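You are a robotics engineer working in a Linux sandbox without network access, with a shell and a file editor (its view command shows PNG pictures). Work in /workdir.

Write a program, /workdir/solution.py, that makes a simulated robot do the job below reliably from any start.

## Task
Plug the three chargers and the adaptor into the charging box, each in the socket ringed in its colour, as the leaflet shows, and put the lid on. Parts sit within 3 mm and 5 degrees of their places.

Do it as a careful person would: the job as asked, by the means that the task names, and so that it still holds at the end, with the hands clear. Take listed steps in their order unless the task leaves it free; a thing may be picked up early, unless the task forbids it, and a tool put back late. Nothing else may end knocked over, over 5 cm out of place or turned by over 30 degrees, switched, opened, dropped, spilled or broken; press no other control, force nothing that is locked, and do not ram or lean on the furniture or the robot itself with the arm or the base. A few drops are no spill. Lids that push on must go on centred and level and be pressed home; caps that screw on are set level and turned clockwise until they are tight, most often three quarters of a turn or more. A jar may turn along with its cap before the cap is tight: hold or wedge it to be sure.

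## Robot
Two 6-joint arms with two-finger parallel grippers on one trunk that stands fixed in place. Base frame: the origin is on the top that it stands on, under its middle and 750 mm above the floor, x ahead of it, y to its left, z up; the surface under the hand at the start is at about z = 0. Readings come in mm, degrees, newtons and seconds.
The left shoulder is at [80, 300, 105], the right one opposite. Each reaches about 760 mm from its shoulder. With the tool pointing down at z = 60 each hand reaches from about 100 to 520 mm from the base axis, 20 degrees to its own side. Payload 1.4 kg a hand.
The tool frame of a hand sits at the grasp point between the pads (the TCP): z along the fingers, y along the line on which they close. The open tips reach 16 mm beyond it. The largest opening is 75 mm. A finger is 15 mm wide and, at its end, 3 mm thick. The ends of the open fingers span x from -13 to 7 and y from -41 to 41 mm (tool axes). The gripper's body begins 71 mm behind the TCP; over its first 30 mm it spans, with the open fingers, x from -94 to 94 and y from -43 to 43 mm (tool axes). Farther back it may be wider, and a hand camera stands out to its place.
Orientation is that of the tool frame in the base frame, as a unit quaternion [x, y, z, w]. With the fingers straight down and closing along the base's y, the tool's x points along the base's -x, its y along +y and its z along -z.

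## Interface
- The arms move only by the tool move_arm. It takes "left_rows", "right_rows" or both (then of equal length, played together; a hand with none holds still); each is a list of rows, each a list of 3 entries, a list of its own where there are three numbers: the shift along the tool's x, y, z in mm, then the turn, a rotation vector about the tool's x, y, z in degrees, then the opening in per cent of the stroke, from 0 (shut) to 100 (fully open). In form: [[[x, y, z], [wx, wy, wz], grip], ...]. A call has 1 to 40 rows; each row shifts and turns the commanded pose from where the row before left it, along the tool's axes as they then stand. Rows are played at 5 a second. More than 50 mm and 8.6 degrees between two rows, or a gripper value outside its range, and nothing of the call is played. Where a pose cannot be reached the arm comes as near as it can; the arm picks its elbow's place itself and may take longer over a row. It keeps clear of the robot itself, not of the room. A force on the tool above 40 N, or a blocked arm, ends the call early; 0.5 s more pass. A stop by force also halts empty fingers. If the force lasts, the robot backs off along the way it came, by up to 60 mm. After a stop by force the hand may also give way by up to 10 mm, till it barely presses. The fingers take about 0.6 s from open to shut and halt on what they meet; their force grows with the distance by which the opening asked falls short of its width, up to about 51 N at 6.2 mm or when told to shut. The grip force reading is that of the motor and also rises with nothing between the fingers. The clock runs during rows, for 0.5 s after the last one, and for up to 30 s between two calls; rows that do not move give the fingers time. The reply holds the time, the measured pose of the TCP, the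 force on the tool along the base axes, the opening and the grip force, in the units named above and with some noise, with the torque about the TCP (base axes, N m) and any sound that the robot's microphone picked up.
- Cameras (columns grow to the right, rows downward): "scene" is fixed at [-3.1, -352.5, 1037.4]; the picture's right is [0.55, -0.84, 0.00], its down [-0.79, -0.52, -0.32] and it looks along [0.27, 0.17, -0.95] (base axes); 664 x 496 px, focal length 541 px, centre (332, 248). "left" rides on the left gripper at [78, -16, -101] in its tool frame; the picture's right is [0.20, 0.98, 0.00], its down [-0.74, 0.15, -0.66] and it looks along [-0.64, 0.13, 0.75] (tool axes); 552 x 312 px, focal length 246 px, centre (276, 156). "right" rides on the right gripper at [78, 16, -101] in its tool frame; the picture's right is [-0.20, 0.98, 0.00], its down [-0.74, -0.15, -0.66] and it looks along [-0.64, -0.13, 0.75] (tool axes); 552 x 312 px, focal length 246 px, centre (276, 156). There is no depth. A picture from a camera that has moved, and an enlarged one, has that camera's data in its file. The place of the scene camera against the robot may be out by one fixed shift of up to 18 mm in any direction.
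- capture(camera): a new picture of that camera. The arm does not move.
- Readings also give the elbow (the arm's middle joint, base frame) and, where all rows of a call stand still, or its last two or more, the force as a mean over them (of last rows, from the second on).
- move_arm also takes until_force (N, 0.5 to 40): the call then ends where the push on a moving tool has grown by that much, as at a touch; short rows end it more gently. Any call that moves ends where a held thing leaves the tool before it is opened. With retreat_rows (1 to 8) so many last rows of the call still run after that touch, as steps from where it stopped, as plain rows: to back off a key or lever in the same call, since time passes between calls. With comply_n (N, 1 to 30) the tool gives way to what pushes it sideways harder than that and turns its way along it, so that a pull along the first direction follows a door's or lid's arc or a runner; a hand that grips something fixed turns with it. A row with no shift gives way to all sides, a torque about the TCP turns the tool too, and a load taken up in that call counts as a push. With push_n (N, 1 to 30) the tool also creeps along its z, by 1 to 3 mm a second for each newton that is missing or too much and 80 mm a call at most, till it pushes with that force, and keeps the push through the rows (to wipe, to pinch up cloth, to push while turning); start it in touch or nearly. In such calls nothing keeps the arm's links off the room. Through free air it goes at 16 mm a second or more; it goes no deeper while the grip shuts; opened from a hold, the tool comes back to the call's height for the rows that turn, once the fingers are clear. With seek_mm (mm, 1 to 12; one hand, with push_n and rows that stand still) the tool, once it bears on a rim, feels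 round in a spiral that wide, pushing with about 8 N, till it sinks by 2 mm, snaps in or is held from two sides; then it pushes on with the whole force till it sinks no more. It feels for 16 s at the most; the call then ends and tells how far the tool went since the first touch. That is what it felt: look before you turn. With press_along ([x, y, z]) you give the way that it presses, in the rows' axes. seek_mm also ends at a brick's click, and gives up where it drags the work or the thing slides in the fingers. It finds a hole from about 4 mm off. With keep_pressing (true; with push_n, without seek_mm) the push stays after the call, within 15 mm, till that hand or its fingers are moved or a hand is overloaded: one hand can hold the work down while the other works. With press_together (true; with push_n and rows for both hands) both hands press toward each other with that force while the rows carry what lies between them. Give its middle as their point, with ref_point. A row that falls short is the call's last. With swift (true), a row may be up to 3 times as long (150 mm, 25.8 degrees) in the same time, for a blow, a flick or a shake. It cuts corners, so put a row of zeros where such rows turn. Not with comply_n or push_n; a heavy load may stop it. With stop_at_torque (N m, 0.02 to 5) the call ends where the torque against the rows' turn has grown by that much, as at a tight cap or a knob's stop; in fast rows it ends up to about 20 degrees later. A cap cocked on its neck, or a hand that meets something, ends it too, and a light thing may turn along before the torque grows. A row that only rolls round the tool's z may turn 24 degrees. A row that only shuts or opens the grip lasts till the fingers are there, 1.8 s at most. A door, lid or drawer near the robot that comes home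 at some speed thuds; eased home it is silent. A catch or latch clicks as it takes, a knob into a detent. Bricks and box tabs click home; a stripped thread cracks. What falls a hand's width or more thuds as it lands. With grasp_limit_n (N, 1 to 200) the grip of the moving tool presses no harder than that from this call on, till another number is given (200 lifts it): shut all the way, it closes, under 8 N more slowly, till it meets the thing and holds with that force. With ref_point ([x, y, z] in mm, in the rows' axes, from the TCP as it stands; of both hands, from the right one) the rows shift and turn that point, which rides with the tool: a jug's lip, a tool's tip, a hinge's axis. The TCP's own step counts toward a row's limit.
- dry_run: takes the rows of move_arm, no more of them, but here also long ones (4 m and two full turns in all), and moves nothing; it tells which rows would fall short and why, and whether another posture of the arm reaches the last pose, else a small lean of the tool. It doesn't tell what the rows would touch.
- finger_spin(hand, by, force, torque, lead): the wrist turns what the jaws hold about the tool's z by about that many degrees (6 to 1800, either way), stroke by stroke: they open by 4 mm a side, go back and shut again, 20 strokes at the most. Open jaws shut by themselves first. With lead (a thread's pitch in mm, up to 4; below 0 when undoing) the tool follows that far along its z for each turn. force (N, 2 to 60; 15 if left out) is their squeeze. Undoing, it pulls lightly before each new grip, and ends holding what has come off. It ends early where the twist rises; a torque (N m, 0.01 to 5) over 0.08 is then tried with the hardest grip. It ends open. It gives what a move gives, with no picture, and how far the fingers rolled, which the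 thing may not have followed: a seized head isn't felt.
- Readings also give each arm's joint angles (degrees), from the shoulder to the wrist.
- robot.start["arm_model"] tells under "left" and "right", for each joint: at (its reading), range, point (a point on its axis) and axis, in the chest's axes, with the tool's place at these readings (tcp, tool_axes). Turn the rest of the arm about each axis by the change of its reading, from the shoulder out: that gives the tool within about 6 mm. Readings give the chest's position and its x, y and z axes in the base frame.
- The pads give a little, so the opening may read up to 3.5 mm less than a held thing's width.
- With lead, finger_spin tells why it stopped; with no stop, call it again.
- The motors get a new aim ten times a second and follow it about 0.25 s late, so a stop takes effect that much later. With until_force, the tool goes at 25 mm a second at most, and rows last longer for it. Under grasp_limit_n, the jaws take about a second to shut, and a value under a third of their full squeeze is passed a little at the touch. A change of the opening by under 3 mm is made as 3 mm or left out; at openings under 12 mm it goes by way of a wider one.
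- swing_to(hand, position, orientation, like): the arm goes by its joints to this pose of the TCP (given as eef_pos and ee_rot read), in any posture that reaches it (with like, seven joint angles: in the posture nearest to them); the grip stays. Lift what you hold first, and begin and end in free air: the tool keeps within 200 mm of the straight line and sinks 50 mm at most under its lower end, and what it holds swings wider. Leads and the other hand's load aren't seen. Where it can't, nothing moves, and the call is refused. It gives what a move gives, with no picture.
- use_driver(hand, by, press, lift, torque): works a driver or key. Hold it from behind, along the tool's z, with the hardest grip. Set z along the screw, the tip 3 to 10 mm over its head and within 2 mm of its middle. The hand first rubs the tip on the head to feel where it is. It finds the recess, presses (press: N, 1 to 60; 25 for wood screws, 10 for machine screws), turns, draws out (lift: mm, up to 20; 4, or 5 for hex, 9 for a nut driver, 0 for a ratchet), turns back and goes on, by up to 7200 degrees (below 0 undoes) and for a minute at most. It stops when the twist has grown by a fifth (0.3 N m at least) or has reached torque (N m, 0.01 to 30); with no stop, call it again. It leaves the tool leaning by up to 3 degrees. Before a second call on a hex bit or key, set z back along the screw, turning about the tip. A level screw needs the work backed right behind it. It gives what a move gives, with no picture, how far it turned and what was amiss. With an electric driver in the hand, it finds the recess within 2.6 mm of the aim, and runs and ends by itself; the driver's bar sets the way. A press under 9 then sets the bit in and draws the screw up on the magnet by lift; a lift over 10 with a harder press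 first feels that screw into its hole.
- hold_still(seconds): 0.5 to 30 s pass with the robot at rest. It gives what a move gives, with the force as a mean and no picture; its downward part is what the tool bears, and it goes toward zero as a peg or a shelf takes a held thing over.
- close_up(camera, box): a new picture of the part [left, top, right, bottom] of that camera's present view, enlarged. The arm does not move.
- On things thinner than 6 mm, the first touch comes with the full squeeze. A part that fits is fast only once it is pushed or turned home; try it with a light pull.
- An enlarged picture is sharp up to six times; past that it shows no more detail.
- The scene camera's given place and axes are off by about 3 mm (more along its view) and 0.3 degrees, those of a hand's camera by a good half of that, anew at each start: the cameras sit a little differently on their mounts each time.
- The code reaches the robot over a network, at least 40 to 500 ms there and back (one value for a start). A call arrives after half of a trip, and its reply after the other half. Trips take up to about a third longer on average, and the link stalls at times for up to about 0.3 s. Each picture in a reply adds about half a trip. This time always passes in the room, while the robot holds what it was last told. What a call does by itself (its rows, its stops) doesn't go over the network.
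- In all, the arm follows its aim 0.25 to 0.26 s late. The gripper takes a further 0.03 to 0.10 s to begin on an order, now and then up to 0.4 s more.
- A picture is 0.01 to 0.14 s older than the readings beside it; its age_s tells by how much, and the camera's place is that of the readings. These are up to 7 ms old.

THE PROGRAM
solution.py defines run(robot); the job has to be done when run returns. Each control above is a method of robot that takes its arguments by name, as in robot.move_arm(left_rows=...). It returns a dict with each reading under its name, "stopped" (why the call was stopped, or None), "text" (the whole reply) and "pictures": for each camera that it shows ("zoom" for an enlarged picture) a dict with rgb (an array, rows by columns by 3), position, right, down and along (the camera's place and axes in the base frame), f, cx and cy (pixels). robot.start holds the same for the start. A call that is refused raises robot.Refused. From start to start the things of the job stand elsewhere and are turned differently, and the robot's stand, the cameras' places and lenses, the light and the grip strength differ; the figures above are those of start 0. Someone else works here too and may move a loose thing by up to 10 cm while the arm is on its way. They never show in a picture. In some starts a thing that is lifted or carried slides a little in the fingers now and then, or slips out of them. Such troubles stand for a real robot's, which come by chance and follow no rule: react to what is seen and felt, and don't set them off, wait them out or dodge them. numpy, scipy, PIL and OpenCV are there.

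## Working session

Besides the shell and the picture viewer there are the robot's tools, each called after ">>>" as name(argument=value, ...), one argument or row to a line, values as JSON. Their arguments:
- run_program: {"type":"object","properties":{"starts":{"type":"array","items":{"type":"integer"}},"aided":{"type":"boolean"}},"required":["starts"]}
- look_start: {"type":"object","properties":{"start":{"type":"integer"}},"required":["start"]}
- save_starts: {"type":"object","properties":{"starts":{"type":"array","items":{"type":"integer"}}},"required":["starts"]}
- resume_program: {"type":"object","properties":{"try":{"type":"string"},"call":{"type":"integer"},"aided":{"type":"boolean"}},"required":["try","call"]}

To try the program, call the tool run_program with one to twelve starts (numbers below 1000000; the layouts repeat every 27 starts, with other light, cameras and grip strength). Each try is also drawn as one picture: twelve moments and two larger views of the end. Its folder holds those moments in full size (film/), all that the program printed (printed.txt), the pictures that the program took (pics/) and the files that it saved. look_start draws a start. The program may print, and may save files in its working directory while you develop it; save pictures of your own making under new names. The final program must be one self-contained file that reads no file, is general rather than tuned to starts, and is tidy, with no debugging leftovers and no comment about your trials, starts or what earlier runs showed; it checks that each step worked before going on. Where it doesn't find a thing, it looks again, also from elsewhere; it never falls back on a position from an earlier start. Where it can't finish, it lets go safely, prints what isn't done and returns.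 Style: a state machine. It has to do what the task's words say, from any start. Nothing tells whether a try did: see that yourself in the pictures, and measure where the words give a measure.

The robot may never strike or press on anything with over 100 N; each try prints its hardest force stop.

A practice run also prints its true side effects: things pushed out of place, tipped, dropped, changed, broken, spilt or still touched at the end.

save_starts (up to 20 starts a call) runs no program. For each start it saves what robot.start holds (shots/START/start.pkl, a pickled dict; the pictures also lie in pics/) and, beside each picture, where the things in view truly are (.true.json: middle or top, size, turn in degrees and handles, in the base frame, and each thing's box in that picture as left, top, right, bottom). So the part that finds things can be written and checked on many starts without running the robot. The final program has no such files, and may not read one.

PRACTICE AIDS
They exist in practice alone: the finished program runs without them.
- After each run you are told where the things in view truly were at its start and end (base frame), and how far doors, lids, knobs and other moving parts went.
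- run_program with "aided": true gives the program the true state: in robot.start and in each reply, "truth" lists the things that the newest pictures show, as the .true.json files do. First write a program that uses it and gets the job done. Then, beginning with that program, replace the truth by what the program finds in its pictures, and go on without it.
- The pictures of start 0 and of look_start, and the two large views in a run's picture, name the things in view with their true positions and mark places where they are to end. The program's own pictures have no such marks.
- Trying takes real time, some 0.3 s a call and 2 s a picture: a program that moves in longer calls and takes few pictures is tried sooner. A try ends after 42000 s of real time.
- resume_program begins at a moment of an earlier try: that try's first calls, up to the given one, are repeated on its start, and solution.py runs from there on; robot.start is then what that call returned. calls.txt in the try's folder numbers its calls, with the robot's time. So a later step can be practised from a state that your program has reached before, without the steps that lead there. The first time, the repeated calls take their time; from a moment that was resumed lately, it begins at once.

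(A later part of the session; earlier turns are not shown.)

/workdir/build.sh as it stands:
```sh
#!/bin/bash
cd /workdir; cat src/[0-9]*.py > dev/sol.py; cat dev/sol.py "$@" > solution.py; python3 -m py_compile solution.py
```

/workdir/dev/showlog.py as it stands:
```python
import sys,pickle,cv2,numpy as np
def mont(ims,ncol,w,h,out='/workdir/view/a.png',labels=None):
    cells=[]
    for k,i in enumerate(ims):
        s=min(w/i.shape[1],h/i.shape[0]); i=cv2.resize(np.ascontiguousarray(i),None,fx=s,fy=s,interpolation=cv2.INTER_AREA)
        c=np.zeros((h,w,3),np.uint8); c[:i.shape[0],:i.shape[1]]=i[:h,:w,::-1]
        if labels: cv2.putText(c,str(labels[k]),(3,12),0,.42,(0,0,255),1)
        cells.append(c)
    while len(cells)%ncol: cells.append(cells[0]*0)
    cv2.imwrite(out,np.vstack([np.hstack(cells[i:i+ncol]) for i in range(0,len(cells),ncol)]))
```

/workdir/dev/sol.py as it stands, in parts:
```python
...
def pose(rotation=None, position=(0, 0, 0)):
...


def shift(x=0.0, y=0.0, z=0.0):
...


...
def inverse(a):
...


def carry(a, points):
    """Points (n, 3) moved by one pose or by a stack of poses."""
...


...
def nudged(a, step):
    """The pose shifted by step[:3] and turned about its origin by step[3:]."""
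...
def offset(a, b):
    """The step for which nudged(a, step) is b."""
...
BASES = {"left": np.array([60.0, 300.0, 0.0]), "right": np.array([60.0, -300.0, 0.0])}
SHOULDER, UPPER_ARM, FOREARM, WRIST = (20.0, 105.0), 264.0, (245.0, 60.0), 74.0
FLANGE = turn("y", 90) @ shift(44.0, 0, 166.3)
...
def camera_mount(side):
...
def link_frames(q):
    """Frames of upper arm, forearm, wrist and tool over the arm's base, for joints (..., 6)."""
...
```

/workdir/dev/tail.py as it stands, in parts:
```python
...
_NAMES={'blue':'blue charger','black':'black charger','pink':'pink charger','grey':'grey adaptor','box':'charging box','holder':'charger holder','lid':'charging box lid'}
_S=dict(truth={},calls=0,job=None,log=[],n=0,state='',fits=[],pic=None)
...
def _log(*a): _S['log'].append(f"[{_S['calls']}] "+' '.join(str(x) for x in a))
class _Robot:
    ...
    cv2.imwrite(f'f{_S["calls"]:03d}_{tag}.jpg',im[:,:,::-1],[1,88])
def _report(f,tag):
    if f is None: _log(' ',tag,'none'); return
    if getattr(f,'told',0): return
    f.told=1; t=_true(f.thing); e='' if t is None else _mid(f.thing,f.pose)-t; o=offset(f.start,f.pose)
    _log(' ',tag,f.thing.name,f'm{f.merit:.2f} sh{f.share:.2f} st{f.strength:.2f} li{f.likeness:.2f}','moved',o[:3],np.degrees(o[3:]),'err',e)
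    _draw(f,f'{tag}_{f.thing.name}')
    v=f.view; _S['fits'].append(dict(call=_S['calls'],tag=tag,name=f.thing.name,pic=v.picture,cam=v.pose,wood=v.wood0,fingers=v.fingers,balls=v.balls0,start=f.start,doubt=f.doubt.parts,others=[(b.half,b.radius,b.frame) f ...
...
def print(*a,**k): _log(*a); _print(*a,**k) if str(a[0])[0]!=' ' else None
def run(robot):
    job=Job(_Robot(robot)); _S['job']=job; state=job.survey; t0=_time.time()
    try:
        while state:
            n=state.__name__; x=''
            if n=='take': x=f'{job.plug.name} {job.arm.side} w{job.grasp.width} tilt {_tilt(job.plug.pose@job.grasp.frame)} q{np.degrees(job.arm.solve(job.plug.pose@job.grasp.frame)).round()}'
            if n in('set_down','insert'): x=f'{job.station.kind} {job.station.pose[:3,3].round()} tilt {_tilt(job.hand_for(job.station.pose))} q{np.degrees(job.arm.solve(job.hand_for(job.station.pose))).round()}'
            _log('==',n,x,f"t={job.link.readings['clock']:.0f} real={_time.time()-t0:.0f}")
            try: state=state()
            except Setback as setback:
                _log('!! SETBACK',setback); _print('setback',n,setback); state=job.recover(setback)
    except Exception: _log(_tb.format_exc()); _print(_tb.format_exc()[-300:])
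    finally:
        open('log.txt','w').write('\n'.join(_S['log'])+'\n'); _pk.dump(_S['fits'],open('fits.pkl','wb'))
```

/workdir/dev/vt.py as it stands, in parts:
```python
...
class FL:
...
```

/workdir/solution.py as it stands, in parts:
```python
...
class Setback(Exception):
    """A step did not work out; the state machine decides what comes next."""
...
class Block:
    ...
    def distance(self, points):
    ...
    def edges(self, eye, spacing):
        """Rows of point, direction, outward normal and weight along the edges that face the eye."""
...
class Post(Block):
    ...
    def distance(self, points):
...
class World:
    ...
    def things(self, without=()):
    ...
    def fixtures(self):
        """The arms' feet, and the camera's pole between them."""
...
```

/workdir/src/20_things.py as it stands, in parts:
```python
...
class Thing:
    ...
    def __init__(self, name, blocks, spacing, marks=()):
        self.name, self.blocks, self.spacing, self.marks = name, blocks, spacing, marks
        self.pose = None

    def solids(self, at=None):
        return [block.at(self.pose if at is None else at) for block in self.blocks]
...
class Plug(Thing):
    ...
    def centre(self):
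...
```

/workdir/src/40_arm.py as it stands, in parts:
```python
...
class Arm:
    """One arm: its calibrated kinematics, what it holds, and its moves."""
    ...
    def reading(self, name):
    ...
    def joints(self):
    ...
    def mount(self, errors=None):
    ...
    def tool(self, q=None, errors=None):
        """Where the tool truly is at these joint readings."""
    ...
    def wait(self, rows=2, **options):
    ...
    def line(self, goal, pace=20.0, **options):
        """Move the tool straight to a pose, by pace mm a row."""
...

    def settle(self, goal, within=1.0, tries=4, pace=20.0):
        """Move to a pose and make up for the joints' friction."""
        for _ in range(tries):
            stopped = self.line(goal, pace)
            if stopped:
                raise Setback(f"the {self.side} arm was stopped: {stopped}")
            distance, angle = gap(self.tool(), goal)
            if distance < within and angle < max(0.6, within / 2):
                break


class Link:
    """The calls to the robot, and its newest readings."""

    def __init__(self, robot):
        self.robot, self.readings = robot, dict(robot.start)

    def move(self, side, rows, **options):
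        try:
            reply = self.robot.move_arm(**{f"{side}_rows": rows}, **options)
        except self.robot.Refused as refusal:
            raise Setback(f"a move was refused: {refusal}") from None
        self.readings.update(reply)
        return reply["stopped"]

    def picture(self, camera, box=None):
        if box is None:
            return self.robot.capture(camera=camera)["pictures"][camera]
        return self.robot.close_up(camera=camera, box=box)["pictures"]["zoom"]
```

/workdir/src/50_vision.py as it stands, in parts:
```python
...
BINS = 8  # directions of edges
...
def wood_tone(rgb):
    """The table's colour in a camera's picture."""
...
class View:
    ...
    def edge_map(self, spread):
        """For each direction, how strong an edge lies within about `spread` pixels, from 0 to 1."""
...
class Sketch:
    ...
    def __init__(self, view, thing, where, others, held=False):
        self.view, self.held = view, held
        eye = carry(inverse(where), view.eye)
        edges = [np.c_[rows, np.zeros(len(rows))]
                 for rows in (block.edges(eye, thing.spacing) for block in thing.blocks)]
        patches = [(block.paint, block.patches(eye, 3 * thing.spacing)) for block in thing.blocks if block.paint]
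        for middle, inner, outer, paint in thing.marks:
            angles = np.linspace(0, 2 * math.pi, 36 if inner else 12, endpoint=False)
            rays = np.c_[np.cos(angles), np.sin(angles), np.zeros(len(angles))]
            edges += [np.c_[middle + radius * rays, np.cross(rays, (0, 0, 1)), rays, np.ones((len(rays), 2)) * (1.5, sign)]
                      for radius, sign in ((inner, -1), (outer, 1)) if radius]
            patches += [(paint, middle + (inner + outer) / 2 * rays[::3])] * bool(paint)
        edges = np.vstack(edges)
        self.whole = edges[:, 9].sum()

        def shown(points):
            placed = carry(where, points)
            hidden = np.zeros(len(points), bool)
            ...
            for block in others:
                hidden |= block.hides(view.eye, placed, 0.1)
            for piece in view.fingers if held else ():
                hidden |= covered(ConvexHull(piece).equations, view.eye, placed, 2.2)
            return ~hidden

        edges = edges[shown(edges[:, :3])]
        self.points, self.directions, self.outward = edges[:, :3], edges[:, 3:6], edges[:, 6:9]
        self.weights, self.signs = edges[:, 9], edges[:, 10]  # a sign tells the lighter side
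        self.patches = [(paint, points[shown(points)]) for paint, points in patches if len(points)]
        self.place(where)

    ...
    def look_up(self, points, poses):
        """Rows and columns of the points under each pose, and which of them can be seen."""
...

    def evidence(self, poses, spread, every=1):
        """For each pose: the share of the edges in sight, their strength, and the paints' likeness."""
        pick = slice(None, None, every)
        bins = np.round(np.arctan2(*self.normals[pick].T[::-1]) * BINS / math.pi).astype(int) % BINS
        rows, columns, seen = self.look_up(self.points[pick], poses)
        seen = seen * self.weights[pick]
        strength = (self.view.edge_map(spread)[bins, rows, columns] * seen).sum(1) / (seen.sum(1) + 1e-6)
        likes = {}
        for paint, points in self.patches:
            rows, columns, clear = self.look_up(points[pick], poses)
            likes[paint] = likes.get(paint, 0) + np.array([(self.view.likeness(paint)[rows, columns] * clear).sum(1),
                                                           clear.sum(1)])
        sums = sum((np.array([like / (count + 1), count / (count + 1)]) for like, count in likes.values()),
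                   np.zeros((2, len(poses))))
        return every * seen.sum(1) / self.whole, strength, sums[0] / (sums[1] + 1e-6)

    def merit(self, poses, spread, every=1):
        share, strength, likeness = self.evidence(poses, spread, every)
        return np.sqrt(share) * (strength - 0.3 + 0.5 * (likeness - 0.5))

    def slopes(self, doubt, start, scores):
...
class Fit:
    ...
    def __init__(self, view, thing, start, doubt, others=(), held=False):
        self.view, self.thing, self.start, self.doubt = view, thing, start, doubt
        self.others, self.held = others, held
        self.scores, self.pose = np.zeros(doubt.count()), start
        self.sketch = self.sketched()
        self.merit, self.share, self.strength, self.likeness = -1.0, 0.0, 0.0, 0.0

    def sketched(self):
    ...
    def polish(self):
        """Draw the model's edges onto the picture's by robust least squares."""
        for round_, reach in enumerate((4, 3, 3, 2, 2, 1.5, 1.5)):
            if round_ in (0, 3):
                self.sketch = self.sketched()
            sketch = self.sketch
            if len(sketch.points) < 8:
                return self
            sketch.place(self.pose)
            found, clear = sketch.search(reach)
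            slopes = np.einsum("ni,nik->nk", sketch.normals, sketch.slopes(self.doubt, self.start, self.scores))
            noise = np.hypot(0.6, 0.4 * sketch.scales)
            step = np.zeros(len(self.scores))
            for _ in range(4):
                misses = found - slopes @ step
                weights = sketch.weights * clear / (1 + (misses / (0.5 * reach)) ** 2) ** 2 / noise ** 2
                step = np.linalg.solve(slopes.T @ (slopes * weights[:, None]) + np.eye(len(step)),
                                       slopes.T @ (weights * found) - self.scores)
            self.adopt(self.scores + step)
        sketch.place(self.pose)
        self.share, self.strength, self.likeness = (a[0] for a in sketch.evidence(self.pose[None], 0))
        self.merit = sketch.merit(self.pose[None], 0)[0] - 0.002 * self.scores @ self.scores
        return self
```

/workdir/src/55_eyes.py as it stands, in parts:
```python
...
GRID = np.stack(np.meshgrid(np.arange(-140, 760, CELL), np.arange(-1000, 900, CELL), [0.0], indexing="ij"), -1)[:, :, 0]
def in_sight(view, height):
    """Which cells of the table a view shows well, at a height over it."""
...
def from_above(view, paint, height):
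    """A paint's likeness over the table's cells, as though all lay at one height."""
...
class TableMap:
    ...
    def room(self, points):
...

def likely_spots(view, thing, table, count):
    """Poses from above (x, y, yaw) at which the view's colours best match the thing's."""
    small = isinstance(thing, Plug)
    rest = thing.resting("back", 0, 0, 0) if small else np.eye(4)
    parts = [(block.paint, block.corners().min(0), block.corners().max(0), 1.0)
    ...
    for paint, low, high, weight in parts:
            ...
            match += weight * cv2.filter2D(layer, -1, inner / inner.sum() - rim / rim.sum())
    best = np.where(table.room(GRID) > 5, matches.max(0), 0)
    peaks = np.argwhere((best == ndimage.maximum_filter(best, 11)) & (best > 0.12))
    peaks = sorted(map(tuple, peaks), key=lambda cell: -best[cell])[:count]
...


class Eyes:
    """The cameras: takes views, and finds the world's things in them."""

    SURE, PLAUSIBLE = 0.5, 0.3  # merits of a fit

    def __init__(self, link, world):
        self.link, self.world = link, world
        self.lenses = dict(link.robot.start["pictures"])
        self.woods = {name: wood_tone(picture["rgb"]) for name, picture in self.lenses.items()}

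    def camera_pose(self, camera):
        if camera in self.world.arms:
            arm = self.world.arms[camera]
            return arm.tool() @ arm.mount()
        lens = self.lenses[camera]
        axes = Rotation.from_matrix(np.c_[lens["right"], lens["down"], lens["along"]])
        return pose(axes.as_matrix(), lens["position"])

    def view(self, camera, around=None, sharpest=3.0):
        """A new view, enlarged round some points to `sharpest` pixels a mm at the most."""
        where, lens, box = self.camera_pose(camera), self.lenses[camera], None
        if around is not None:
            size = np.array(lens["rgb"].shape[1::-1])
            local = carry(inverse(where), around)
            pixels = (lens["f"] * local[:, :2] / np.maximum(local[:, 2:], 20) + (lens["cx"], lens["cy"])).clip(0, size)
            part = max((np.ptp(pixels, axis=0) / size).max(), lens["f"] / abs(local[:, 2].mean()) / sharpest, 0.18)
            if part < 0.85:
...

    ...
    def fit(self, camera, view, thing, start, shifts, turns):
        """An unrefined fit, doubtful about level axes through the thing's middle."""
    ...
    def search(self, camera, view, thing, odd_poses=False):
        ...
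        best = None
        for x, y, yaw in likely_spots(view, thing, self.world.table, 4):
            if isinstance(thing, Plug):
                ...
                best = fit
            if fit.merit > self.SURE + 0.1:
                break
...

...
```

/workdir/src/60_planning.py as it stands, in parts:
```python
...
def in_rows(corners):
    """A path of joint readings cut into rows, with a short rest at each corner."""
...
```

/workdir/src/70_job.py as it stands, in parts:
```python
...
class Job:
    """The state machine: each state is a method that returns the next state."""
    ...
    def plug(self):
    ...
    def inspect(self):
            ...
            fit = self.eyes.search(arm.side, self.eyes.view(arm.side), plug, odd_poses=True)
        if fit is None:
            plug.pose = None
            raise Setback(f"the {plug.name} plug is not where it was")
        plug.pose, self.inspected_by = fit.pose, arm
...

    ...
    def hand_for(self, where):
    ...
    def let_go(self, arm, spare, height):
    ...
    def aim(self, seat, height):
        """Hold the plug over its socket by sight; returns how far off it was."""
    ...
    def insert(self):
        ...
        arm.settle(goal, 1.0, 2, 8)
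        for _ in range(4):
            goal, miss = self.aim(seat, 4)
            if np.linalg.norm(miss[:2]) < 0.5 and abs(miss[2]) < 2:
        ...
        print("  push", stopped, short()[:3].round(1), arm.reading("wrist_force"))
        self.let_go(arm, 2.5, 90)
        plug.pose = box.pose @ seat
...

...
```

View /workdir/view/a.png

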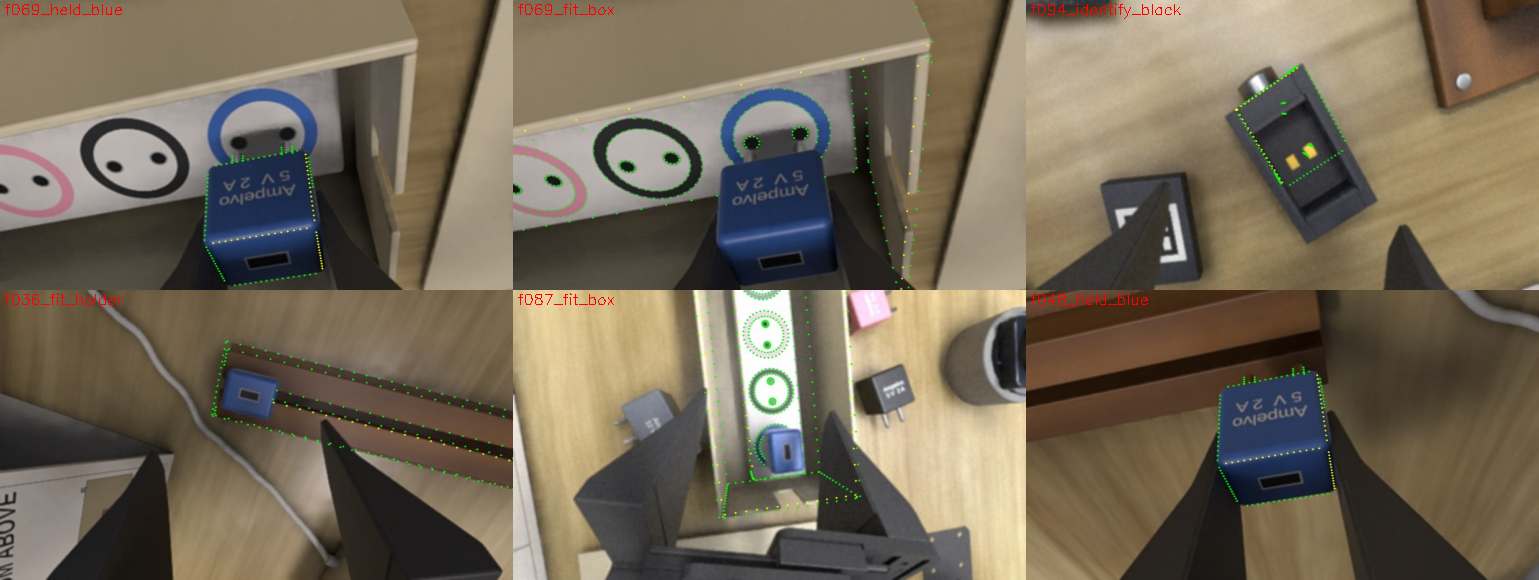

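```bash
cd /workdir/dev; cat > t4.py <<'E'
from vt import *
D=pickle.load(open('cal4.pkl','rb'))
def torques(q):
    up,fo,wr,tl=link_frames(q)
    ms=[(1.0,carry(up,[(0,0,130)])[:,0]),(1.0,carry(fo,[(130,0,60)])[:,0]),(.6,carry(wr,[(50,0,20)])[:,0]),(.8,carry(tl,[(-35,0,-110)])[:,0])]
    hub=tl@inverse(FLANGE); j4=wr@shift(WRIST)
    out=[]
    for k,(F,ax,first) in enumerate([(up,1,0),(fo,1,1),(wr,1,2),(j4,2,3),(hub,0,3)]):
        out.append(sum(m*(np.cross(p-F[:,:3,3],[0,0,-9.81e-3])*F[:,:3,ax]).sum(1) for m,p in ms[first:]))
    return np.array(out).T
for side in BASES:
    E=[(Arm(FL(r),side).joints(),C) for s,r,p,Tc,C,n in D if s==side and n>250]
    q=np.array([e[0] for e in E]); C=np.array([e[1] for e in E]); tau=torques(q); print(side,len(E),'tau range',tau.min(0),tau.max(0))
    for name,use in [('offs',[]),('base',['b']),('grav',['g']),('grav+base',['g','b']),('scale',['s']),('sign',['n']),('tcp',['t']),('len',['l']),('scale+base',['s','b'])]:
        def f(x,full=False):
            qq=q+np.radians(x[:6]*2); m=pose(None,x[6:9])@nudged(camera_mount(side),np.r_[0,0,0,np.radians(x[9:12]*.2)]); B=pose(None,BASES[side])
            if 'b' in use: B=nudged(B,np.r_[x[12:15]*10,np.radians(x[15:18]*.4)])
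            if 'g' in use: qq[:,1:]+=np.radians(tau*x[18:23]*[.5,.5,2,2,2])
            if 'n' in use: qq[:,1:]+=np.radians(np.tanh(tau/.1)*x[18:23])
            if 's' in use: qq+=(q-q.mean(0))*x[23:29]*.02
            T=link_frames(qq)[3]
            if 't' in use: T=T@nudged(np.eye(4),np.r_[x[29:32]*6,np.radians(x[32:35]*2)])
            if 'l' in use:
                up,fo,wr,_=link_frames(qq); T=T.copy(); T[:,:3,3]+=up[:,:3,2]*x[29]*5+fo[:,:3,0]*x[30]*5+wr[:,:3,0]*x[31]*5
            T=B@T; S=C@inverse(m); r=np.array([offset(a,b) for a,b in zip(T,S)]); r[:,3:]=np.degrees(r[:,3:])
            if full: return r
            return np.r_[(r/[1,1,1,.3,.3,.3]).ravel(),x]
        x=least_squares(f,np.zeros(35),loss='soft_l1').x; r=f(x,True)
        print('  ',name,'rms',np.sqrt((r**2).mean(0)),'offs',x[:6]*2,'base',x[12:15]*10 if 'b' in use else '', x[18:23] if 'g' in use or 'n' in use else '',x[23:29]*2 if 's' in use else '', x[29:] if 't' in use or 'l' in use else '')
E
python3 t4.py
```

```text
left 24 tau range [ 1.67  4.7  -0.15 -0.25 -0.03] [7.47 5.48 0.67 0.28 0.02]
   offs rms [0.86 0.97 1.58 0.36 0.49 0.27] offs [ 1.   -0.21  0.79 -0.1  -2.24 -0.07] base    
   base rms [0.78 0.94 1.   0.34 0.46 0.21] offs [ 0.72 -0.67  0.53 -0.1  -2.93 -0.44] base [2.08 5.5  0.17]   
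   grav rms [0.81 1.06 1.32 0.33 0.48 0.26] offs [ 1.03 -0.46  1.45 -0.17 -2.23 -0.01] base  [ 0.1  -0.33  0.51  0.41  0.65]  
   grav+base rms [0.77 0.99 0.91 0.27 0.44 0.21] offs [ 0.79 -0.46  0.77 -0.59 -2.94 -0.35] base [1.1  6.29 2.1 ] [-0.05 -0.05  0.46 -0.08  0.31]  
   scale rms [0.85 0.93 1.41 0.35 0.49 0.25] offs [ 1.02 -0.19  0.62  0.07 -2.24 -0.04] base   [-0.18  0.17 -0.56 -1.78 -0.45 -0.18] 
   sign rms [0.84 1.   1.49 0.31 0.46 0.25] offs [ 1.03 -0.14  0.52 -0.14 -2.23  0.04] base  [-0.04  0.13  0.24  0.17  0.8 ]  
   tcp rms [0.85 0.96 1.58 0.36 0.49 0.26] offs [ 0.99 -0.22  0.79 -0.11 -2.23 -0.01] base    [-0.3   0.24 -0.02 -0.03  0.08 -0.06]
   len rms [0.83 0.95 1.44 0.36 0.49 0.27] offs [ 1.01  0.29  0.83 -0.65 -2.22 -0.07] base    [-0.24 -0.46 -0.67  0.    0.    0.  ]
   scale+base rms [0.75 0.98 0.95 0.3  0.45 0.22] offs [ 0.72 -0.44 -0.    0.17 -2.89 -0.43] base [ 1.11  6.43 -0.57]  [-0.12 -0.24  0.17 -1.05  0.29 -0.08] 
right 24 tau range [ 5.37  4.76 -0.02 -0.25 -0.03] [9.53 5.44 0.62 0.29 0.04]
   offs rms [1.53 0.96 1.51 0.38 0.58 0.29] offs [ 1.81 -0.88  0.93 -2.79 -0.6   1.83] base    
   base rms [1.38 0.8  0.41 0.28 0.49 0.19] offs [-0.47 -0.03 -0.18 -3.25  0.12 -0.1 ] base [-16.63  -0.41   4.92]   
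   grav rms [1.52 1.01 0.73 0.43 0.53 0.27] offs [ 1.84 -2.23  1.95 -2.74 -0.66  1.87] base  [ 0.32 -0.44  0.18  0.74  0.25]  
   grav+base rms [1.37 0.78 0.41 0.26 0.48 0.19] offs [-0.53  0.22 -0.36 -3.29  0.11 -0.18] base [-16.98  -0.01   4.69] [-0.01 -0.    0.26  0.46  0.06]  
   scale rms [1.43 1.08 0.77 0.41 0.51 0.26] offs [ 1.89 -1.11  0.74 -2.5  -0.77  1.94] base   [-0.87  2.11 -0.08 -0.9  -1.96  0.03] 
   sign rms [1.53 0.94 1.52 0.36 0.56 0.26] offs [ 1.82 -0.72  0.7  -2.67 -0.6   1.83] base  [-0.17  0.17 -0.11  0.31  0.31]  
   tcp rms [1.52 0.99 1.47 0.37 0.57 0.28] offs [ 1.8  -0.73  1.15 -3.14 -0.62  0.99] base    [ 0.24  0.11 -0.69 -0.52  0.12  0.46]
   len rms [1.52 0.95 0.89 0.38 0.57 0.29] offs [ 1.84  0.2   0.16 -3.1  -0.62  1.87] base    [ 0.17 -1.05 -0.47  0.    0.    0.  ]
   scale+base rms [1.38 0.74 0.41 0.25 0.48 0.19] offs [-0.5   0.27 -0.63 -2.85  0.04 -0.15] base [-16.96   0.19   3.48]  [-0.5  -0.26 -0.37 -1.12 -0.87  0.01] 
```

```bash
cd /workdir; cat > dev/exp4.py <<'E'

def run(robot):
    import pickle
    link=Link(robot); arm=Arm(link,'right'); log=[]; cmd=[arm.joints()]
    def go(path,tag,**o):
        T=link_frames(np.vstack([cmd[0],path]))[3]; S=inverse(T[:-1])@T[1:]
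        rows=[[s[:3,3].tolist(),np.degrees(Rotation.from_matrix(s[:3,:3]).as_rotvec()).tolist(),100] for s in S]
        link.move('right',rows,**o); cmd[0]=path[-1]; log.append((tag,np.degrees(cmd[0]),np.degrees(arm.joints()),link.readings['right_wrist_force'],link.readings['clock']))
    for q in ([25,25,-18,68,-13,62],[10,0,10,75,10,-60]):
        q=np.radians(q); go(in_rows([cmd[0],q]),'go')
        def step(d,n=1,rows=1):
            for _ in range(n): go(np.linspace(cmd[0],cmd[0]+np.radians(d)*np.array([1,1,1,1,1,1]),rows+1)[1:],f'{d}')
        step(0); step(0,1,8); step(1); step(0); step(-.2,8); step(.2,8); step(-.5,3); step(.5,3); step(-1.2); step(1.2); step(-2,1,8); step(2,1,8); step(-2); step(2);step(0)
    pickle.dump(log,open('log.pkl','wb'))
E
./build.sh dev/exp4.py
```

```text
(no output)
```

>>> run_program(
  starts=[1],
  aided=true,
)

```text
start 1: the program ran to its end; ended at 83 s after 68 calls; force stops 0; side effects: none; picture: runs/011_start1/film.png
truly, at the start (base frame, mm): blue charger middle [458.0, -254.0, 35.0], turned -174.0 degrees; black charger middle [141.0, 32.0, 17.0], turned 17.0 degrees; pink charger middle [149.0, -67.0, 14.0], turned 107.0 degrees; grey adaptor middle [381.0, 46.0, 20.0], turned -68.0 degrees; charging box lid middle [338.0, 211.0, 18.0], turned 178.0 degrees; battery cover middle [350.0, 350.0, 8.0], turned -105.0 degrees; charger holder middle [343.0, -267.0, 14.0], turned -84.0 degrees; camera body middle [337.0, 434.0, 18.0], turned -78.0 degrees; charging box cord middle [543.0, -248.0, 21.0]; camera battery middle [230.0, 360.0, 14.0], turned -15.0 degrees; charging box plug middle [687.0, -320.0, 160.0], turned -90.0 degrees; charging box middle [270.0, -20.0, 41.0], turned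 -90.0 degrees; leaflet middle [598.0, 35.0, 133.0], turned -89.0 degrees; leaflet middle [559.0, 590.0, 133.0], turned -90.0 degrees
truly, at the end (base frame, mm): blue charger middle [458.0, -254.0, 35.0], turned -174.0 degrees; black charger middle [141.0, 32.0, 17.0], turned 17.0 degrees; pink charger middle [149.0, -67.0, 14.0], turned 107.0 degrees; grey adaptor middle [381.0, 46.0, 20.0], turned -68.0 degrees; charging box lid middle [338.0, 211.0, 18.0], turned 178.0 degrees; charger holder middle [343.0, -267.0, 14.0], turned -84.0 degrees; battery cover middle [350.0, 350.0, 8.0], turned -105.0 degrees; camera body middle [337.0, 434.0, 18.0], turned -78.0 degrees; camera battery middle [230.0, 360.0, 14.0], turned -15.0 degrees; charging box cord middle [543.0, -248.0, 21.0]; charging box middle [270.0, -20.0, 41.0], turned -90.0 degrees; leaflet middle [598.0, 35.0, 133.0], turned -89.0 degrees; leaflet middle [559.0, 590.0, 133.0], turned -90.0 degrees; charging box plug middle [687.0, -320.0, 160.0], turned -90.0 degrees
```

```bash
cd /workdir; python3 - <<'E'
import pickle,numpy as np,glob
np.set_printoptions(precision=2,suppress=True,linewidth=170,floatmode='fixed')
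L=pickle.load(open(sorted(glob.glob('runs/*'))[-1]+'/log.pkl','rb')); p=None
for k,(t,c,q,f,cl) in enumerate(L):
    if k<34 or k>55: print(f'{t:5}',' '.join(f'{v:5.2f}' for v in c-q),'|',' '.join(f'{v:5.2f}' for v in (q-p if p is not None and t!='go' else q*0)),'|',*[round(v) for v in f])
    p=q
E
```

```text
go     0.08 -0.42 -0.37  0.21 -0.66  0.31 |  0.00  0.00 -0.00  0.00 -0.00  0.00 | -1 -1 -1
0      0.11 -0.38 -0.40  0.20 -0.64  0.19 | -0.02 -0.04  0.03  0.01 -0.02  0.12 | 1 1 1
0      0.11 -0.38 -0.38  0.18 -0.64  0.19 |  0.00  0.00 -0.03  0.02  0.00  0.00 | 2 1 0
1      0.20  0.47 -0.16  0.44 -0.11  0.52 |  0.91  0.15  0.78  0.74  0.47  0.67 | -3 -1 -2
0      0.17  0.50 -0.18  0.42 -0.10  0.50 |  0.03 -0.03  0.02  0.01 -0.01  0.03 | 0 -2 0
-0.2   0.03  0.32 -0.34  0.15 -0.28  0.10 | -0.06 -0.02 -0.04  0.07 -0.02  0.19 | -1 0 0
-0.2  -0.00  0.16 -0.34 -0.01 -0.42 -0.04 | -0.17 -0.04 -0.20 -0.03 -0.06 -0.05 | -1 0 0
-0.2  -0.12  0.02 -0.45 -0.10 -0.38 -0.25 | -0.08 -0.06 -0.09 -0.12 -0.24  0.01 | -2 -1 0
-0.2  -0.16 -0.25 -0.05 -0.30 -0.45 -0.37 | -0.16  0.07 -0.60  0.00 -0.13 -0.09 | 0 1 -1
-0.2  -0.22 -0.32  0.02 -0.15 -0.44 -0.47 | -0.14 -0.14 -0.27 -0.36 -0.21 -0.10 | 2 2 0
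-0.2  -0.18 -0.54  0.21 -0.47 -0.37 -0.40 | -0.24  0.02 -0.39  0.13 -0.27 -0.26 | 4 2 2
-0.2  -0.21 -0.45 -0.19  0.12 -0.32 -0.33 | -0.18 -0.28  0.20 -0.79 -0.26 -0.27 | 3 2 1
-0.2  -0.22 -0.60  0.33 -0.47 -0.41 -0.32 | -0.19 -0.06 -0.72  0.39 -0.11 -0.21 | -2 0 -2
0.2   -0.00 -0.49  0.66 -0.40 -0.30 -0.09 | -0.02  0.09 -0.13  0.13  0.10 -0.03 | -1 0 0
0.2    0.04 -0.27  0.49 -0.22 -0.20 -0.10 |  0.16 -0.01  0.37  0.02  0.10  0.22 | -1 -2 -2
0.2    0.16 -0.14  0.56 -0.08 -0.08  0.13 |  0.08  0.06  0.14  0.06  0.08 -0.03 | 2 1 2
0.2   -0.04  0.08 -0.14  0.18 -0.04  0.10 |  0.41 -0.02  0.90 -0.06  0.16  0.23 | -2 -1 -1
0.2    0.13  0.37 -0.31  0.49  0.17  0.25 |  0.03 -0.08  0.37 -0.11 -0.01  0.05 | 2 1 1
0.2    0.26  0.50 -0.08  0.38 -0.10  0.44 |  0.06  0.06 -0.03  0.32  0.48  0.01 | -1 0 -1
0.2    0.19  0.56  0.11  0.34  0.16  0.36 |  0.28  0.14  0.01  0.24 -0.06  0.27 | 2 0 1
0.2    0.25  0.37  0.36  0.10  0.14  0.47 |  0.14  0.39 -0.06  0.43  0.21  0.10 | 2 1 1
-0.5   0.10 -0.07 -0.09  0.04 -0.42  0.11 | -0.35 -0.06 -0.04 -0.44  0.06 -0.15 | 3 2 1
-0.5  -0.02 -0.54 -0.58  0.09 -0.50 -0.08 | -0.37 -0.03 -0.01 -0.55 -0.41 -0.30 | 2 1 0
-0.5   0.09 -0.26 -0.89  0.27 -0.71  0.18 | -0.61 -0.77 -0.20 -0.68 -0.29 -0.76 | 1 1 0
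0.5    0.27  0.23 -0.50  0.58 -0.22  0.47 |  0.32  0.01  0.11  0.19  0.01  0.21 | -1 -1 0
0.5    0.29  0.54  0.15  0.25  0.02  0.39 |  0.49  0.19 -0.15  0.83  0.26  0.58 | 0 0 0
0.5    0.18  0.46  0.31 -0.03  0.24  0.39 |  0.61  0.58  0.34  0.78  0.27  0.50 | 1 0 1
-1.2   0.01 -0.56 -0.82  0.09 -0.38  0.13 | -1.03 -0.17 -0.07 -1.32 -0.58 -0.94 | 0 0 -2
1.2    0.58  0.63  0.13  0.21  0.18  0.56 |  0.62  0.01  0.25  1.08  0.64  0.77 | 2 1 1
-2    -0.11 -0.48 -1.19  0.44 -0.55 -0.24 | -1.31 -0.89 -0.68 -2.23 -1.27 -1.20 | 0 0 0
2      0.33  0.76 -0.05  0.39  0.06  0.41 |  1.56  0.76  0.86  2.05  1.38  1.35 | -2 -2 -1
-2    -0.08 -0.27 -1.41  0.13 -0.21 -0.31 | -1.60 -0.98 -0.64 -1.74 -1.72 -1.28 | 0 1 -1
2      0.43  0.62 -0.26  0.90 -0.12  0.41 |  1.49  1.12  0.85  1.23  1.90  1.29 | -2 0 -1
0      0.34  0.65 -0.33  0.94 -0.10  0.43 |  0.09 -0.03  0.07 -0.03 -0.01 -0.02 | 0 0 1
-0.5  -0.08 -0.70  0.12 -0.60 -0.37 -0.24 | -0.33 -0.06 -0.31 -0.39 -0.36 -0.17 | -1 0 -2
-0.5   0.31 -0.79 -0.11 -0.35 -0.54  0.04 | -0.90 -0.42 -0.27 -0.75 -0.33 -0.78 | -1 0 -1
0.5    0.38 -0.37  0.38 -0.02 -0.12  0.39 |  0.43  0.08  0.00  0.17  0.08  0.16 | -1 0 -1
0.5    0.26 -0.04  0.88  0.01  0.15  0.31 |  0.62  0.17  0.01  0.48  0.23  0.57 | 0 0 0
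0.5    0.32  0.03  0.65 -0.01  0.21  0.52 |  0.44  0.42  0.72  0.52  0.45  0.29 | 0 0 0
-1.2  -0.25 -0.76 -0.32 -0.08 -0.25 -0.19 | -0.63 -0.41 -0.23 -1.14 -0.74 -0.49 | 0 0 -1
1.2    0.02  0.32  0.21  0.46  0.23  0.19 |  0.93  0.12  0.67  0.67  0.72  0.82 | 1 0 1
-2     0.01 -0.49 -0.47  0.07 -0.33 -0.22 | -1.99 -1.19 -1.31 -1.61 -1.44 -1.60 | 2 0 1
2      0.12  0.36  0.30  0.32  0.24  0.13 |  1.89  1.15  1.22  1.75  1.44  1.66 | 1 0 2
-2    -0.11 -0.57 -0.38 -0.47 -0.60  0.11 | -1.77 -1.07 -1.31 -1.22 -1.17 -1.98 | -1 1 -2
2      0.05  0.36  0.25  0.44  0.08  0.21 |  1.84  1.07  1.37  1.10  1.32  1.90 | 2 0 2
0      0.10  0.24  0.34  0.30  0.02  0.27 | -0.05  0.12 -0.09  0.14  0.06 -0.06 | 0 0 0
```

```bash
cd /workdir/dev; python3 - <<'E'
from vt import *
import glob
L=pickle.load(open(sorted(glob.glob('../runs/*'))[-1]+'/log.pkl','rb')); p=None
for k,(t,c,q,f,cl) in enumerate(L[:34]):
    C,T=link_frames(np.radians(c))[3],link_frames(np.radians(q))[3]; o=offset(T,C); o[3:]=np.degrees(o[3:])
    m=np.r_[(C-p[0])[:3,3],(T-p[1])[:3,3]] if p and t!='go' else np.zeros(6)
    print(f'{t:5}',' '.join(f'{v:5.1f}' for v in o),'| cmd,moved',' '.join(f'{v:5.1f}' for v in m)); p=(C,T)
E
```

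```text
go      1.0  -0.9   4.7  -0.2  -0.8  -0.4 | cmd,moved   0.0   0.0   0.0   0.0   0.0   0.0
0       1.0  -0.7   4.6  -0.3  -0.8  -0.2 | cmd,moved   0.0   0.0   0.0   0.0  -0.2   0.1
0       1.0  -0.7   4.5  -0.3  -0.8  -0.2 | cmd,moved   0.0   0.0   0.0   0.0   0.0   0.1
1      -1.2   0.8  -2.7  -0.3   0.6  -0.3 | cmd,moved -11.0   6.6 -12.6  -8.7   5.1  -5.4
0      -1.0   0.7  -2.8  -0.3   0.6  -0.3 | cmd,moved   0.0   0.0   0.0  -0.2   0.1   0.1
-0.2    1.0  -0.2  -0.6  -0.3  -0.0  -0.1 | cmd,moved   2.2  -1.3   2.5   0.2  -0.4   0.3
-0.2    1.8  -0.6   0.6  -0.3  -0.3  -0.1 | cmd,moved   2.2  -1.3   2.5   1.4  -0.9   1.3
-0.2    2.7  -1.1   2.2  -0.2  -0.6   0.0 | cmd,moved   2.2  -1.3   2.5   1.3  -0.8   0.9
-0.2    2.2  -1.9   2.2  -0.2  -0.7   0.1 | cmd,moved   2.2  -1.3   2.5   2.7  -0.5   2.5
-0.2    1.4  -2.8   2.2  -0.3  -0.5   0.1 | cmd,moved   2.1  -1.4   2.6   2.9  -0.5   2.6
-0.2    1.7  -2.1   3.1  -0.1  -0.8   0.1 | cmd,moved   2.1  -1.4   2.6   1.8  -2.1   1.7
-0.2    0.8  -2.5   4.1  -0.2  -0.6   0.0 | cmd,moved   2.1  -1.4   2.6   3.0  -1.0   1.6
-0.2    1.4  -2.6   2.9  -0.2  -0.8  -0.0 | cmd,moved   2.1  -1.4   2.6   1.5  -1.3   3.8
0.2    -0.6  -1.3   0.4  -0.2  -0.3  -0.0 | cmd,moved  -2.1   1.4  -2.6  -0.1   0.1  -0.1
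0.2    -0.9  -0.8  -0.4  -0.2  -0.1   0.1 | cmd,moved  -2.1   1.4  -2.6  -1.8   0.9  -1.8
0.2    -2.0   0.2  -1.8  -0.2   0.3   0.0 | cmd,moved  -2.1   1.4  -2.6  -1.0   0.4  -1.2
0.2     0.1  -0.4   0.0  -0.1   0.1  -0.1 | cmd,moved  -2.1   1.4  -2.6  -4.2   2.0  -4.4
0.2    -1.2   1.1  -1.3  -0.0   0.5  -0.1 | cmd,moved  -2.2   1.3  -2.5  -0.9  -0.2  -1.2
0.2    -1.5   1.2  -3.3  -0.3   0.6  -0.2 | cmd,moved  -2.2   1.3  -2.5  -1.9   1.2  -0.5
0.2    -2.1   1.1  -4.6  -0.2   0.9  -0.1 | cmd,moved  -2.2   1.3  -2.5  -1.6   1.4  -1.2
0.2    -2.3   1.5  -4.4  -0.1   0.8  -0.2 | cmd,moved  -2.2   1.3  -2.5  -2.0   0.9  -2.7
-0.5    0.4  -0.3   0.9  -0.3  -0.3  -0.1 | cmd,moved   5.5  -3.2   6.2   2.8  -1.4   0.9
-0.5    2.1  -0.9   6.7  -0.0  -1.1  -0.1 | cmd,moved   5.4  -3.4   6.4   3.7  -2.8   0.6
-0.5    2.5  -0.4   6.3  -0.2  -1.1  -0.3 | cmd,moved   5.3  -3.5   6.5   4.9  -4.0   6.9
0.5    -0.8   1.3   0.6  -0.2   0.1  -0.2 | cmd,moved  -5.3   3.5  -6.5  -2.0   1.8  -0.8
0.5    -2.0   1.6  -4.7  -0.3   0.8  -0.1 | cmd,moved  -5.4   3.4  -6.4  -4.2   3.1  -1.1
0.5    -1.5   1.6  -4.7  -0.0   0.7  -0.1 | cmd,moved  -5.5   3.2  -6.2  -6.0   3.2  -6.2
-1.2    2.7   0.1   8.2   0.3  -1.3  -0.2 | cmd,moved  13.1  -8.0  15.2   8.8  -6.5   2.3
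1.2    -2.9   4.1  -5.1  -0.1   0.9   0.1 | cmd,moved -13.1   8.0 -15.2  -7.4   4.0  -1.9
-2      2.8  -1.5   9.3  -0.1  -1.3  -0.1 | cmd,moved  21.4 -13.8  25.7  15.6  -8.1  11.3
2      -2.0   2.0  -5.2  -0.3   1.0  -0.1 | cmd,moved -21.4  13.8 -25.7 -16.5  10.2 -11.2
-2      4.3   0.5   9.2   0.3  -1.5   0.1 | cmd,moved  21.4 -13.8  25.7  15.0 -12.2  11.3
2      -3.4   1.6  -3.5  -0.5   1.0   0.0 | cmd,moved -21.4  13.8 -25.7 -13.6  12.6 -13.0
0      -3.0   1.1  -3.4  -0.5   1.0  -0.1 | cmd,moved   0.0   0.0   0.0  -0.4   0.5  -0.1
```

```bash
cd /workdir; python3 - <<'E'
p='src/50_vision.py'; s=open(p).read()
s=s.replace('''        edges = [np.c_[rows, np.zeros(len(rows))]
                 for rows in (block.edges(eye, thing.spacing) for block in thing.blocks)]
''','''        edges = [np.c_[rows, np.tile((0, part), (len(rows), 1))]
                 for part, rows in enumerate(block.edges(eye, thing.spacing) for block in thing.blocks)]
''')
s=s.replace("rays, np.ones((len(rays), 2)) * (1.5, sign)]","rays, np.tile((1.5, sign, -1), (len(rays), 1))]")
s=s.replace('''        self.weights, self.signs = edges[:, 9], edges[:, 10]  # a sign tells the lighter side
''','''        self.weights, self.signs, self.parts = edges[:, 9:].T  # a sign tells the lighter side
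        outline = (self.parts == 0) & (self.weights == 1) & (isinstance(thing, Plug) and not held)
        self.halo = (thing.name, self.points[outline] + 4 * self.outward[outline])
''')
s=s.replace('''    def evidence(self, poses, spread, every=1):
        """For each pose: the share of the edges in sight, their strength, and the paints' likeness."""
        pick = slice(None, None, every)
        bins = np.round(np.arctan2(*self.normals[pick].T[::-1]) * BINS / math.pi).astype(int) % BINS
        rows, columns, seen = self.look_up(self.points[pick], poses)
        seen = seen * self.weights[pick]
        strength = (self.view.edge_map(spread)[bins, rows, columns] * seen).sum(1) / (seen.sum(1) + 1e-6)
        likes = {}
        for paint, points in self.patches:
            rows, columns, clear = self.look_up(points[pick], poses)
            likes[paint] = likes.get(paint, 0) + np.array([(self.view.likeness(paint)[rows, columns] * clear).sum(1),
                                                           clear.sum(1)])
        sums = sum((np.array([like / (count + 1), count / (count + 1)]) for like, count in likes.values()),
                   np.zeros((2, len(poses))))
        return every * seen.sum(1) / self.whole, strength, sums[0] / (sums[1] + 1e-6)

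    def merit(self, poses, spread, every=1):
        share, strength, likeness = self.evidence(poses, spread, every)
        return np.sqrt(share) * (strength - 0.3 + 0.5 * (likeness - 0.5))
''','''    def strength(self, poses, spread, pick):
        """For each pose: the weight of the picked edges that are in sight, and their mean strength."""
        bins = np.round(np.arctan2(*self.normals[pick].T[::-1]) * BINS / math.pi).astype(int) % BINS
        rows, columns, seen = self.look_up(self.points[pick], poses)
        seen = seen * self.weights[pick]
        return seen.sum(1), (self.view.edge_map(spread)[bins, rows, columns] * seen).sum(1) / (seen.sum(1) + 1e-6)

    def likeness(self, poses, patches):
        """For each pose: how like their paints the patches in sight are."""
        likes, counts = np.zeros((2, len(poses)))
        for paint, points in patches:
            if len(points):
                rows, columns, seen = self.look_up(points[::1 + len(points) // 40], poses)
                likes += (self.view.likeness(paint)[rows, columns] * seen).sum(1) / (seen.sum(1) + 1)
                counts += seen.sum(1) / (seen.sum(1) + 1)
        return likes / (counts + 1e-6)

    def merit(self, poses, spread, every=1):
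        """How well each pose explains the picture: near 0.8 at best, near 0 by chance."""
        weight, strength = self.strength(poses, spread, slice(None, None, every))
        colour = 0.5 * (self.likeness(poses, self.patches) - 0.5) - 0.5 * self.likeness(poses, [self.halo])
        return (every * weight / self.whole) ** 0.35 * (strength - 0.3 + colour)
''')
s=s.replace("        self.merit, self.share, self.strength, self.likeness = -1.0, 0.0, 0.0, 0.0\n","        self.merit = -1.0\n")
s=s.replace('''        self.share, self.strength, self.likeness = (a[0] for a in sketch.evidence(self.pose[None], 0))
''','')
s+='''
    def pins(self):
        """How many edge points of a plug's pins are in sight, and their strength."""
        return [value[0] for value in self.sketch.strength(self.pose[None], 0, self.sketch.parts > 0)]
'''
open(p,'w').write(s)
p='src/55_eyes.py'; s=open(p).read()
s=s.replace("def likely_spots(view, thing, table, count):","def likely_spots(view, thing, free, count):")
s=s.replace('''    best = np.where(table.room(GRID) > 5, matches.max(0), 0)
''','''    best = np.where(free, matches.max(0), 0)
    if small:
        wooden = in_sight(view, 0) * np.maximum(from_above(view, "wood", 0), from_above(view, "brown", 0))
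        best *= np.minimum(0.3 + 1.5 * cv2.filter2D(wooden, -1, rim / rim.sum()), 1)
''')
s=s.replace('''        for x, y, yaw in likely_spots(view, thing, self.world.table, 4):''','''        free = self.world.table.room(GRID) > 5
        taken = [other.solids()[0] for other in self.world.things([thing]) if isinstance(other, Plug)]
        for block in taken + self.world.fixtures()[:-1]:
            free &= block.distance(GRID + (0, 0, 20)) > 5
        for place in thing.not_at:
            free &= np.linalg.norm(GRID[..., :2] - place[:2], axis=-1) > 35
        for x, y, yaw in likely_spots(view, thing, free, 5 if isinstance(thing, Plug) else 3):''')
s=s.replace("SURE, PLAUSIBLE = 0.5, 0.3","SURE, PLAUSIBLE = 0.55, 0.38").replace("if fit.merit > self.SURE + 0.1:","if fit.merit > self.SURE:")
s=s.replace('''        self.lenses = dict(link.robot.start["pictures"])
        self.woods = {name: wood_tone(picture["rgb"]) for name, picture in self.lenses.items()}
''','''        pictures = link.robot.start["pictures"]
        self.lenses = {name: (p["f"], (p["cx"], p["cy"]), np.array(p["rgb"].shape[1::-1])) for name, p in pictures.items()}
        self.woods = {name: wood_tone(picture["rgb"]) for name, picture in pictures.items()}
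        scene = pictures["scene"]
        axes = Rotation.from_matrix(np.c_[scene["right"], scene["down"], scene["along"]])
        self.scene_pose = pose(axes.as_matrix(), scene["position"])
''')
s=s.replace('''        if camera in self.world.arms:
            arm = self.world.arms[camera]
            return arm.tool() @ arm.mount()
        lens = self.lenses[camera]
        axes = Rotation.from_matrix(np.c_[lens["right"], lens["down"], lens["along"]])
        return pose(axes.as_matrix(), lens["position"])
''','''        arm = self.world.arms.get(camera)
        return arm.tool() @ arm.mount() if arm else self.scene_pose
''')
s=s.replace('''        where, lens, box = self.camera_pose(camera), self.lenses[camera], None
        if around is not None:
            size = np.array(lens["rgb"].shape[1::-1])
''','''        where, (f, centre, size), box = self.camera_pose(camera), self.lenses[camera], None
        if around is not None:
''').replace('''(lens["f"] * local[:, :2] / np.maximum(local[:, 2:], 20) + (lens["cx"], lens["cy"]))''','(f * local[:, :2] / np.maximum(local[:, 2:], 20) + centre)').replace('lens["f"] / abs','f / abs')
open(p,'w').write(s)
p='src/20_things.py'; s=open(p).read()
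s=s.replace("        self.pose = None\n","        self.pose = None\n        self.not_at = []  # places where something else was taken for it\n")
open(p,'w').write(s)
p='src/40_arm.py'; s=open(p).read()
a=s.index("    def settle("); b=s.index("class Link")
s=s[:a]+'''    def settle(self, goal, within=1.0, tries=4, pace=20.0):
        """Move to a pose and make up for the joints' friction, which is worst in height."""
        for _ in range(tries):
            miss = offset(self.tool(), goal)
            if np.linalg.norm(miss * (1, 1, 0.4, 40, 40, 60)) < within:
                break
            stopped = self.line(goal, pace)
            if stopped:
                raise Setback(f"the {self.side} arm was stopped: {stopped}")

    def downward(self):
        return (-self.tool()[2, :3]).round(4).tolist()


'''+s[b:]
s=s.replace("self.robot, self.readings = robot, dict(robot.start)","self.robot = robot\n        self.readings = {name: value for name, value in robot.start.items() if name != \"pictures\"}")
open(p,'w').write(s)
p='src/70_job.py'; s=open(p).read()
s=s.replace('''        if fit is None:
            plug.pose = None
''','''        if fit is None or fit.merit < Eyes.SURE - 0.08:
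            plug.not_at.append(plug.centre())
            plug.pose = None
''')
a=s.index("        for _ in range(4):\n            goal, miss"); b=s.index("        self.let_go(arm, 2.5, 90)")
s=s[:a]+'''        for height in (12, 6, 2):
            goal, miss = self.aim(seat, height)
            arm.settle(goal, 0.8, 3, 5)
        def tell(tag):
            before = offset(box.pose @ seat, arm.tool() @ arm.in_hand)
            old = arm.in_hand
            self.aim(seat, 0)
            after = offset(box.pose @ seat, arm.tool() @ arm.in_hand)
            print("  >>", tag, before[:3], "seen", after[:3], np.degrees(after[3:]), "slip", offset(old, arm.in_hand)[:3], "F", arm.reading("wrist_force"), "true", _S["truth"][_NAMES[plug.name]]["centre"])
        tell("over")
        arm.line(self.hand_for(box.pose @ seat), 3, until_force=10)
        tell("down")
        for force in (12, 20, 26, 30):
            arm.wait(10, push_n=force, press_along=arm.downward())
            tell(force)
'''+s[b:]
open(p,'w').write(s)
p='dev/tail.py'; s=open(p).read()
s=s.replace("""f'm{f.merit:.2f} sh{f.share:.2f} st{f.strength:.2f} li{f.likeness:.2f}',""","""_ev(f),""")
s=s.replace("def _report(",'''def _ev(f):
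    k=f.sketch; P=f.pose[None]; w,st=k.strength(P,0,slice(None)); x=''
    if isinstance(f.thing,Plug): n,ps=f.pins(); x=f' ha{k.likeness(P,[k.halo])[0]:.2f} pin{n:.0f}/{ps:.2f}'
    return f'm{f.merit:.2f} sh{w[0]/k.whole:.2f} st{st[0]:.2f} li{k.likeness(P,k.patches)[0]:.2f}'+x
def _report(''')
s=s.replace("def run(robot):\n    job=Job(_Robot(robot)); _S['job']=job; state=job.survey; t0=_time.time()",'''import io as _io, zlib as _z, base64 as _b64
_SNAP=None
class _P(_pk.Pickler):
    def persistent_id(s,o):
        if isinstance(o,_Robot): return 'robot'
        if isinstance(o,type) and o.__module__==Job.__module__: return o.__name__
def _snap(job,n):
    b=_io.BytesIO(); _P(b).dump((job,n,_S['calls'],_S['truth'])); open(f'snap_{_S["calls"]:03d}_{n}.bin','wb').write(_z.compress(b.getvalue()))
def _unsnap(data,robot):
    class U(_pk.Unpickler):
        def persistent_load(s,i): return robot if i=='robot' else globals()[i]
    return U(_io.BytesIO(_z.decompress(data))).load()
def run(robot):
    t0=_time.time(); robot=_Robot(robot)
    if _SNAP:
        job,n,_S['calls'],_S['truth']=_unsnap(_b64.b64decode(_SNAP),robot); state=getattr(job,n)
    else: job=Job(robot); state=job.survey
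    _S['job']=job''')
s=s.replace("            _log('==',n,x,","            _snap(job,n); _log('==',n,x,")
open(p,'w').write(s)
E
cat > dev/resume.sh <<'E'
#!/bin/bash
# usage: dev/resume.sh runs/010_start1/snap_048_insert.bin  -> builds solution.py that resumes from this snapshot
cd /workdir; echo "_SNAP='$(base64 -w0 $1)'" > /tmp/snap.py; ./build.sh dev/tail.py /tmp/snap.py
E
cat > dev/log.sh <<'E'
#!/bin/bash
# usage: dev/log.sh [run dir or ''] [egrep pattern]
cd /workdir; R=${1:-$(ls -d runs/* | tail -1)}; egrep "${2:-.}" $R/log.txt | tr -s ' ' | cut -c1-${W:-210}
E
chmod +x dev/*.sh; ./build.sh dev/tail.py
```

```text
(no output)
```

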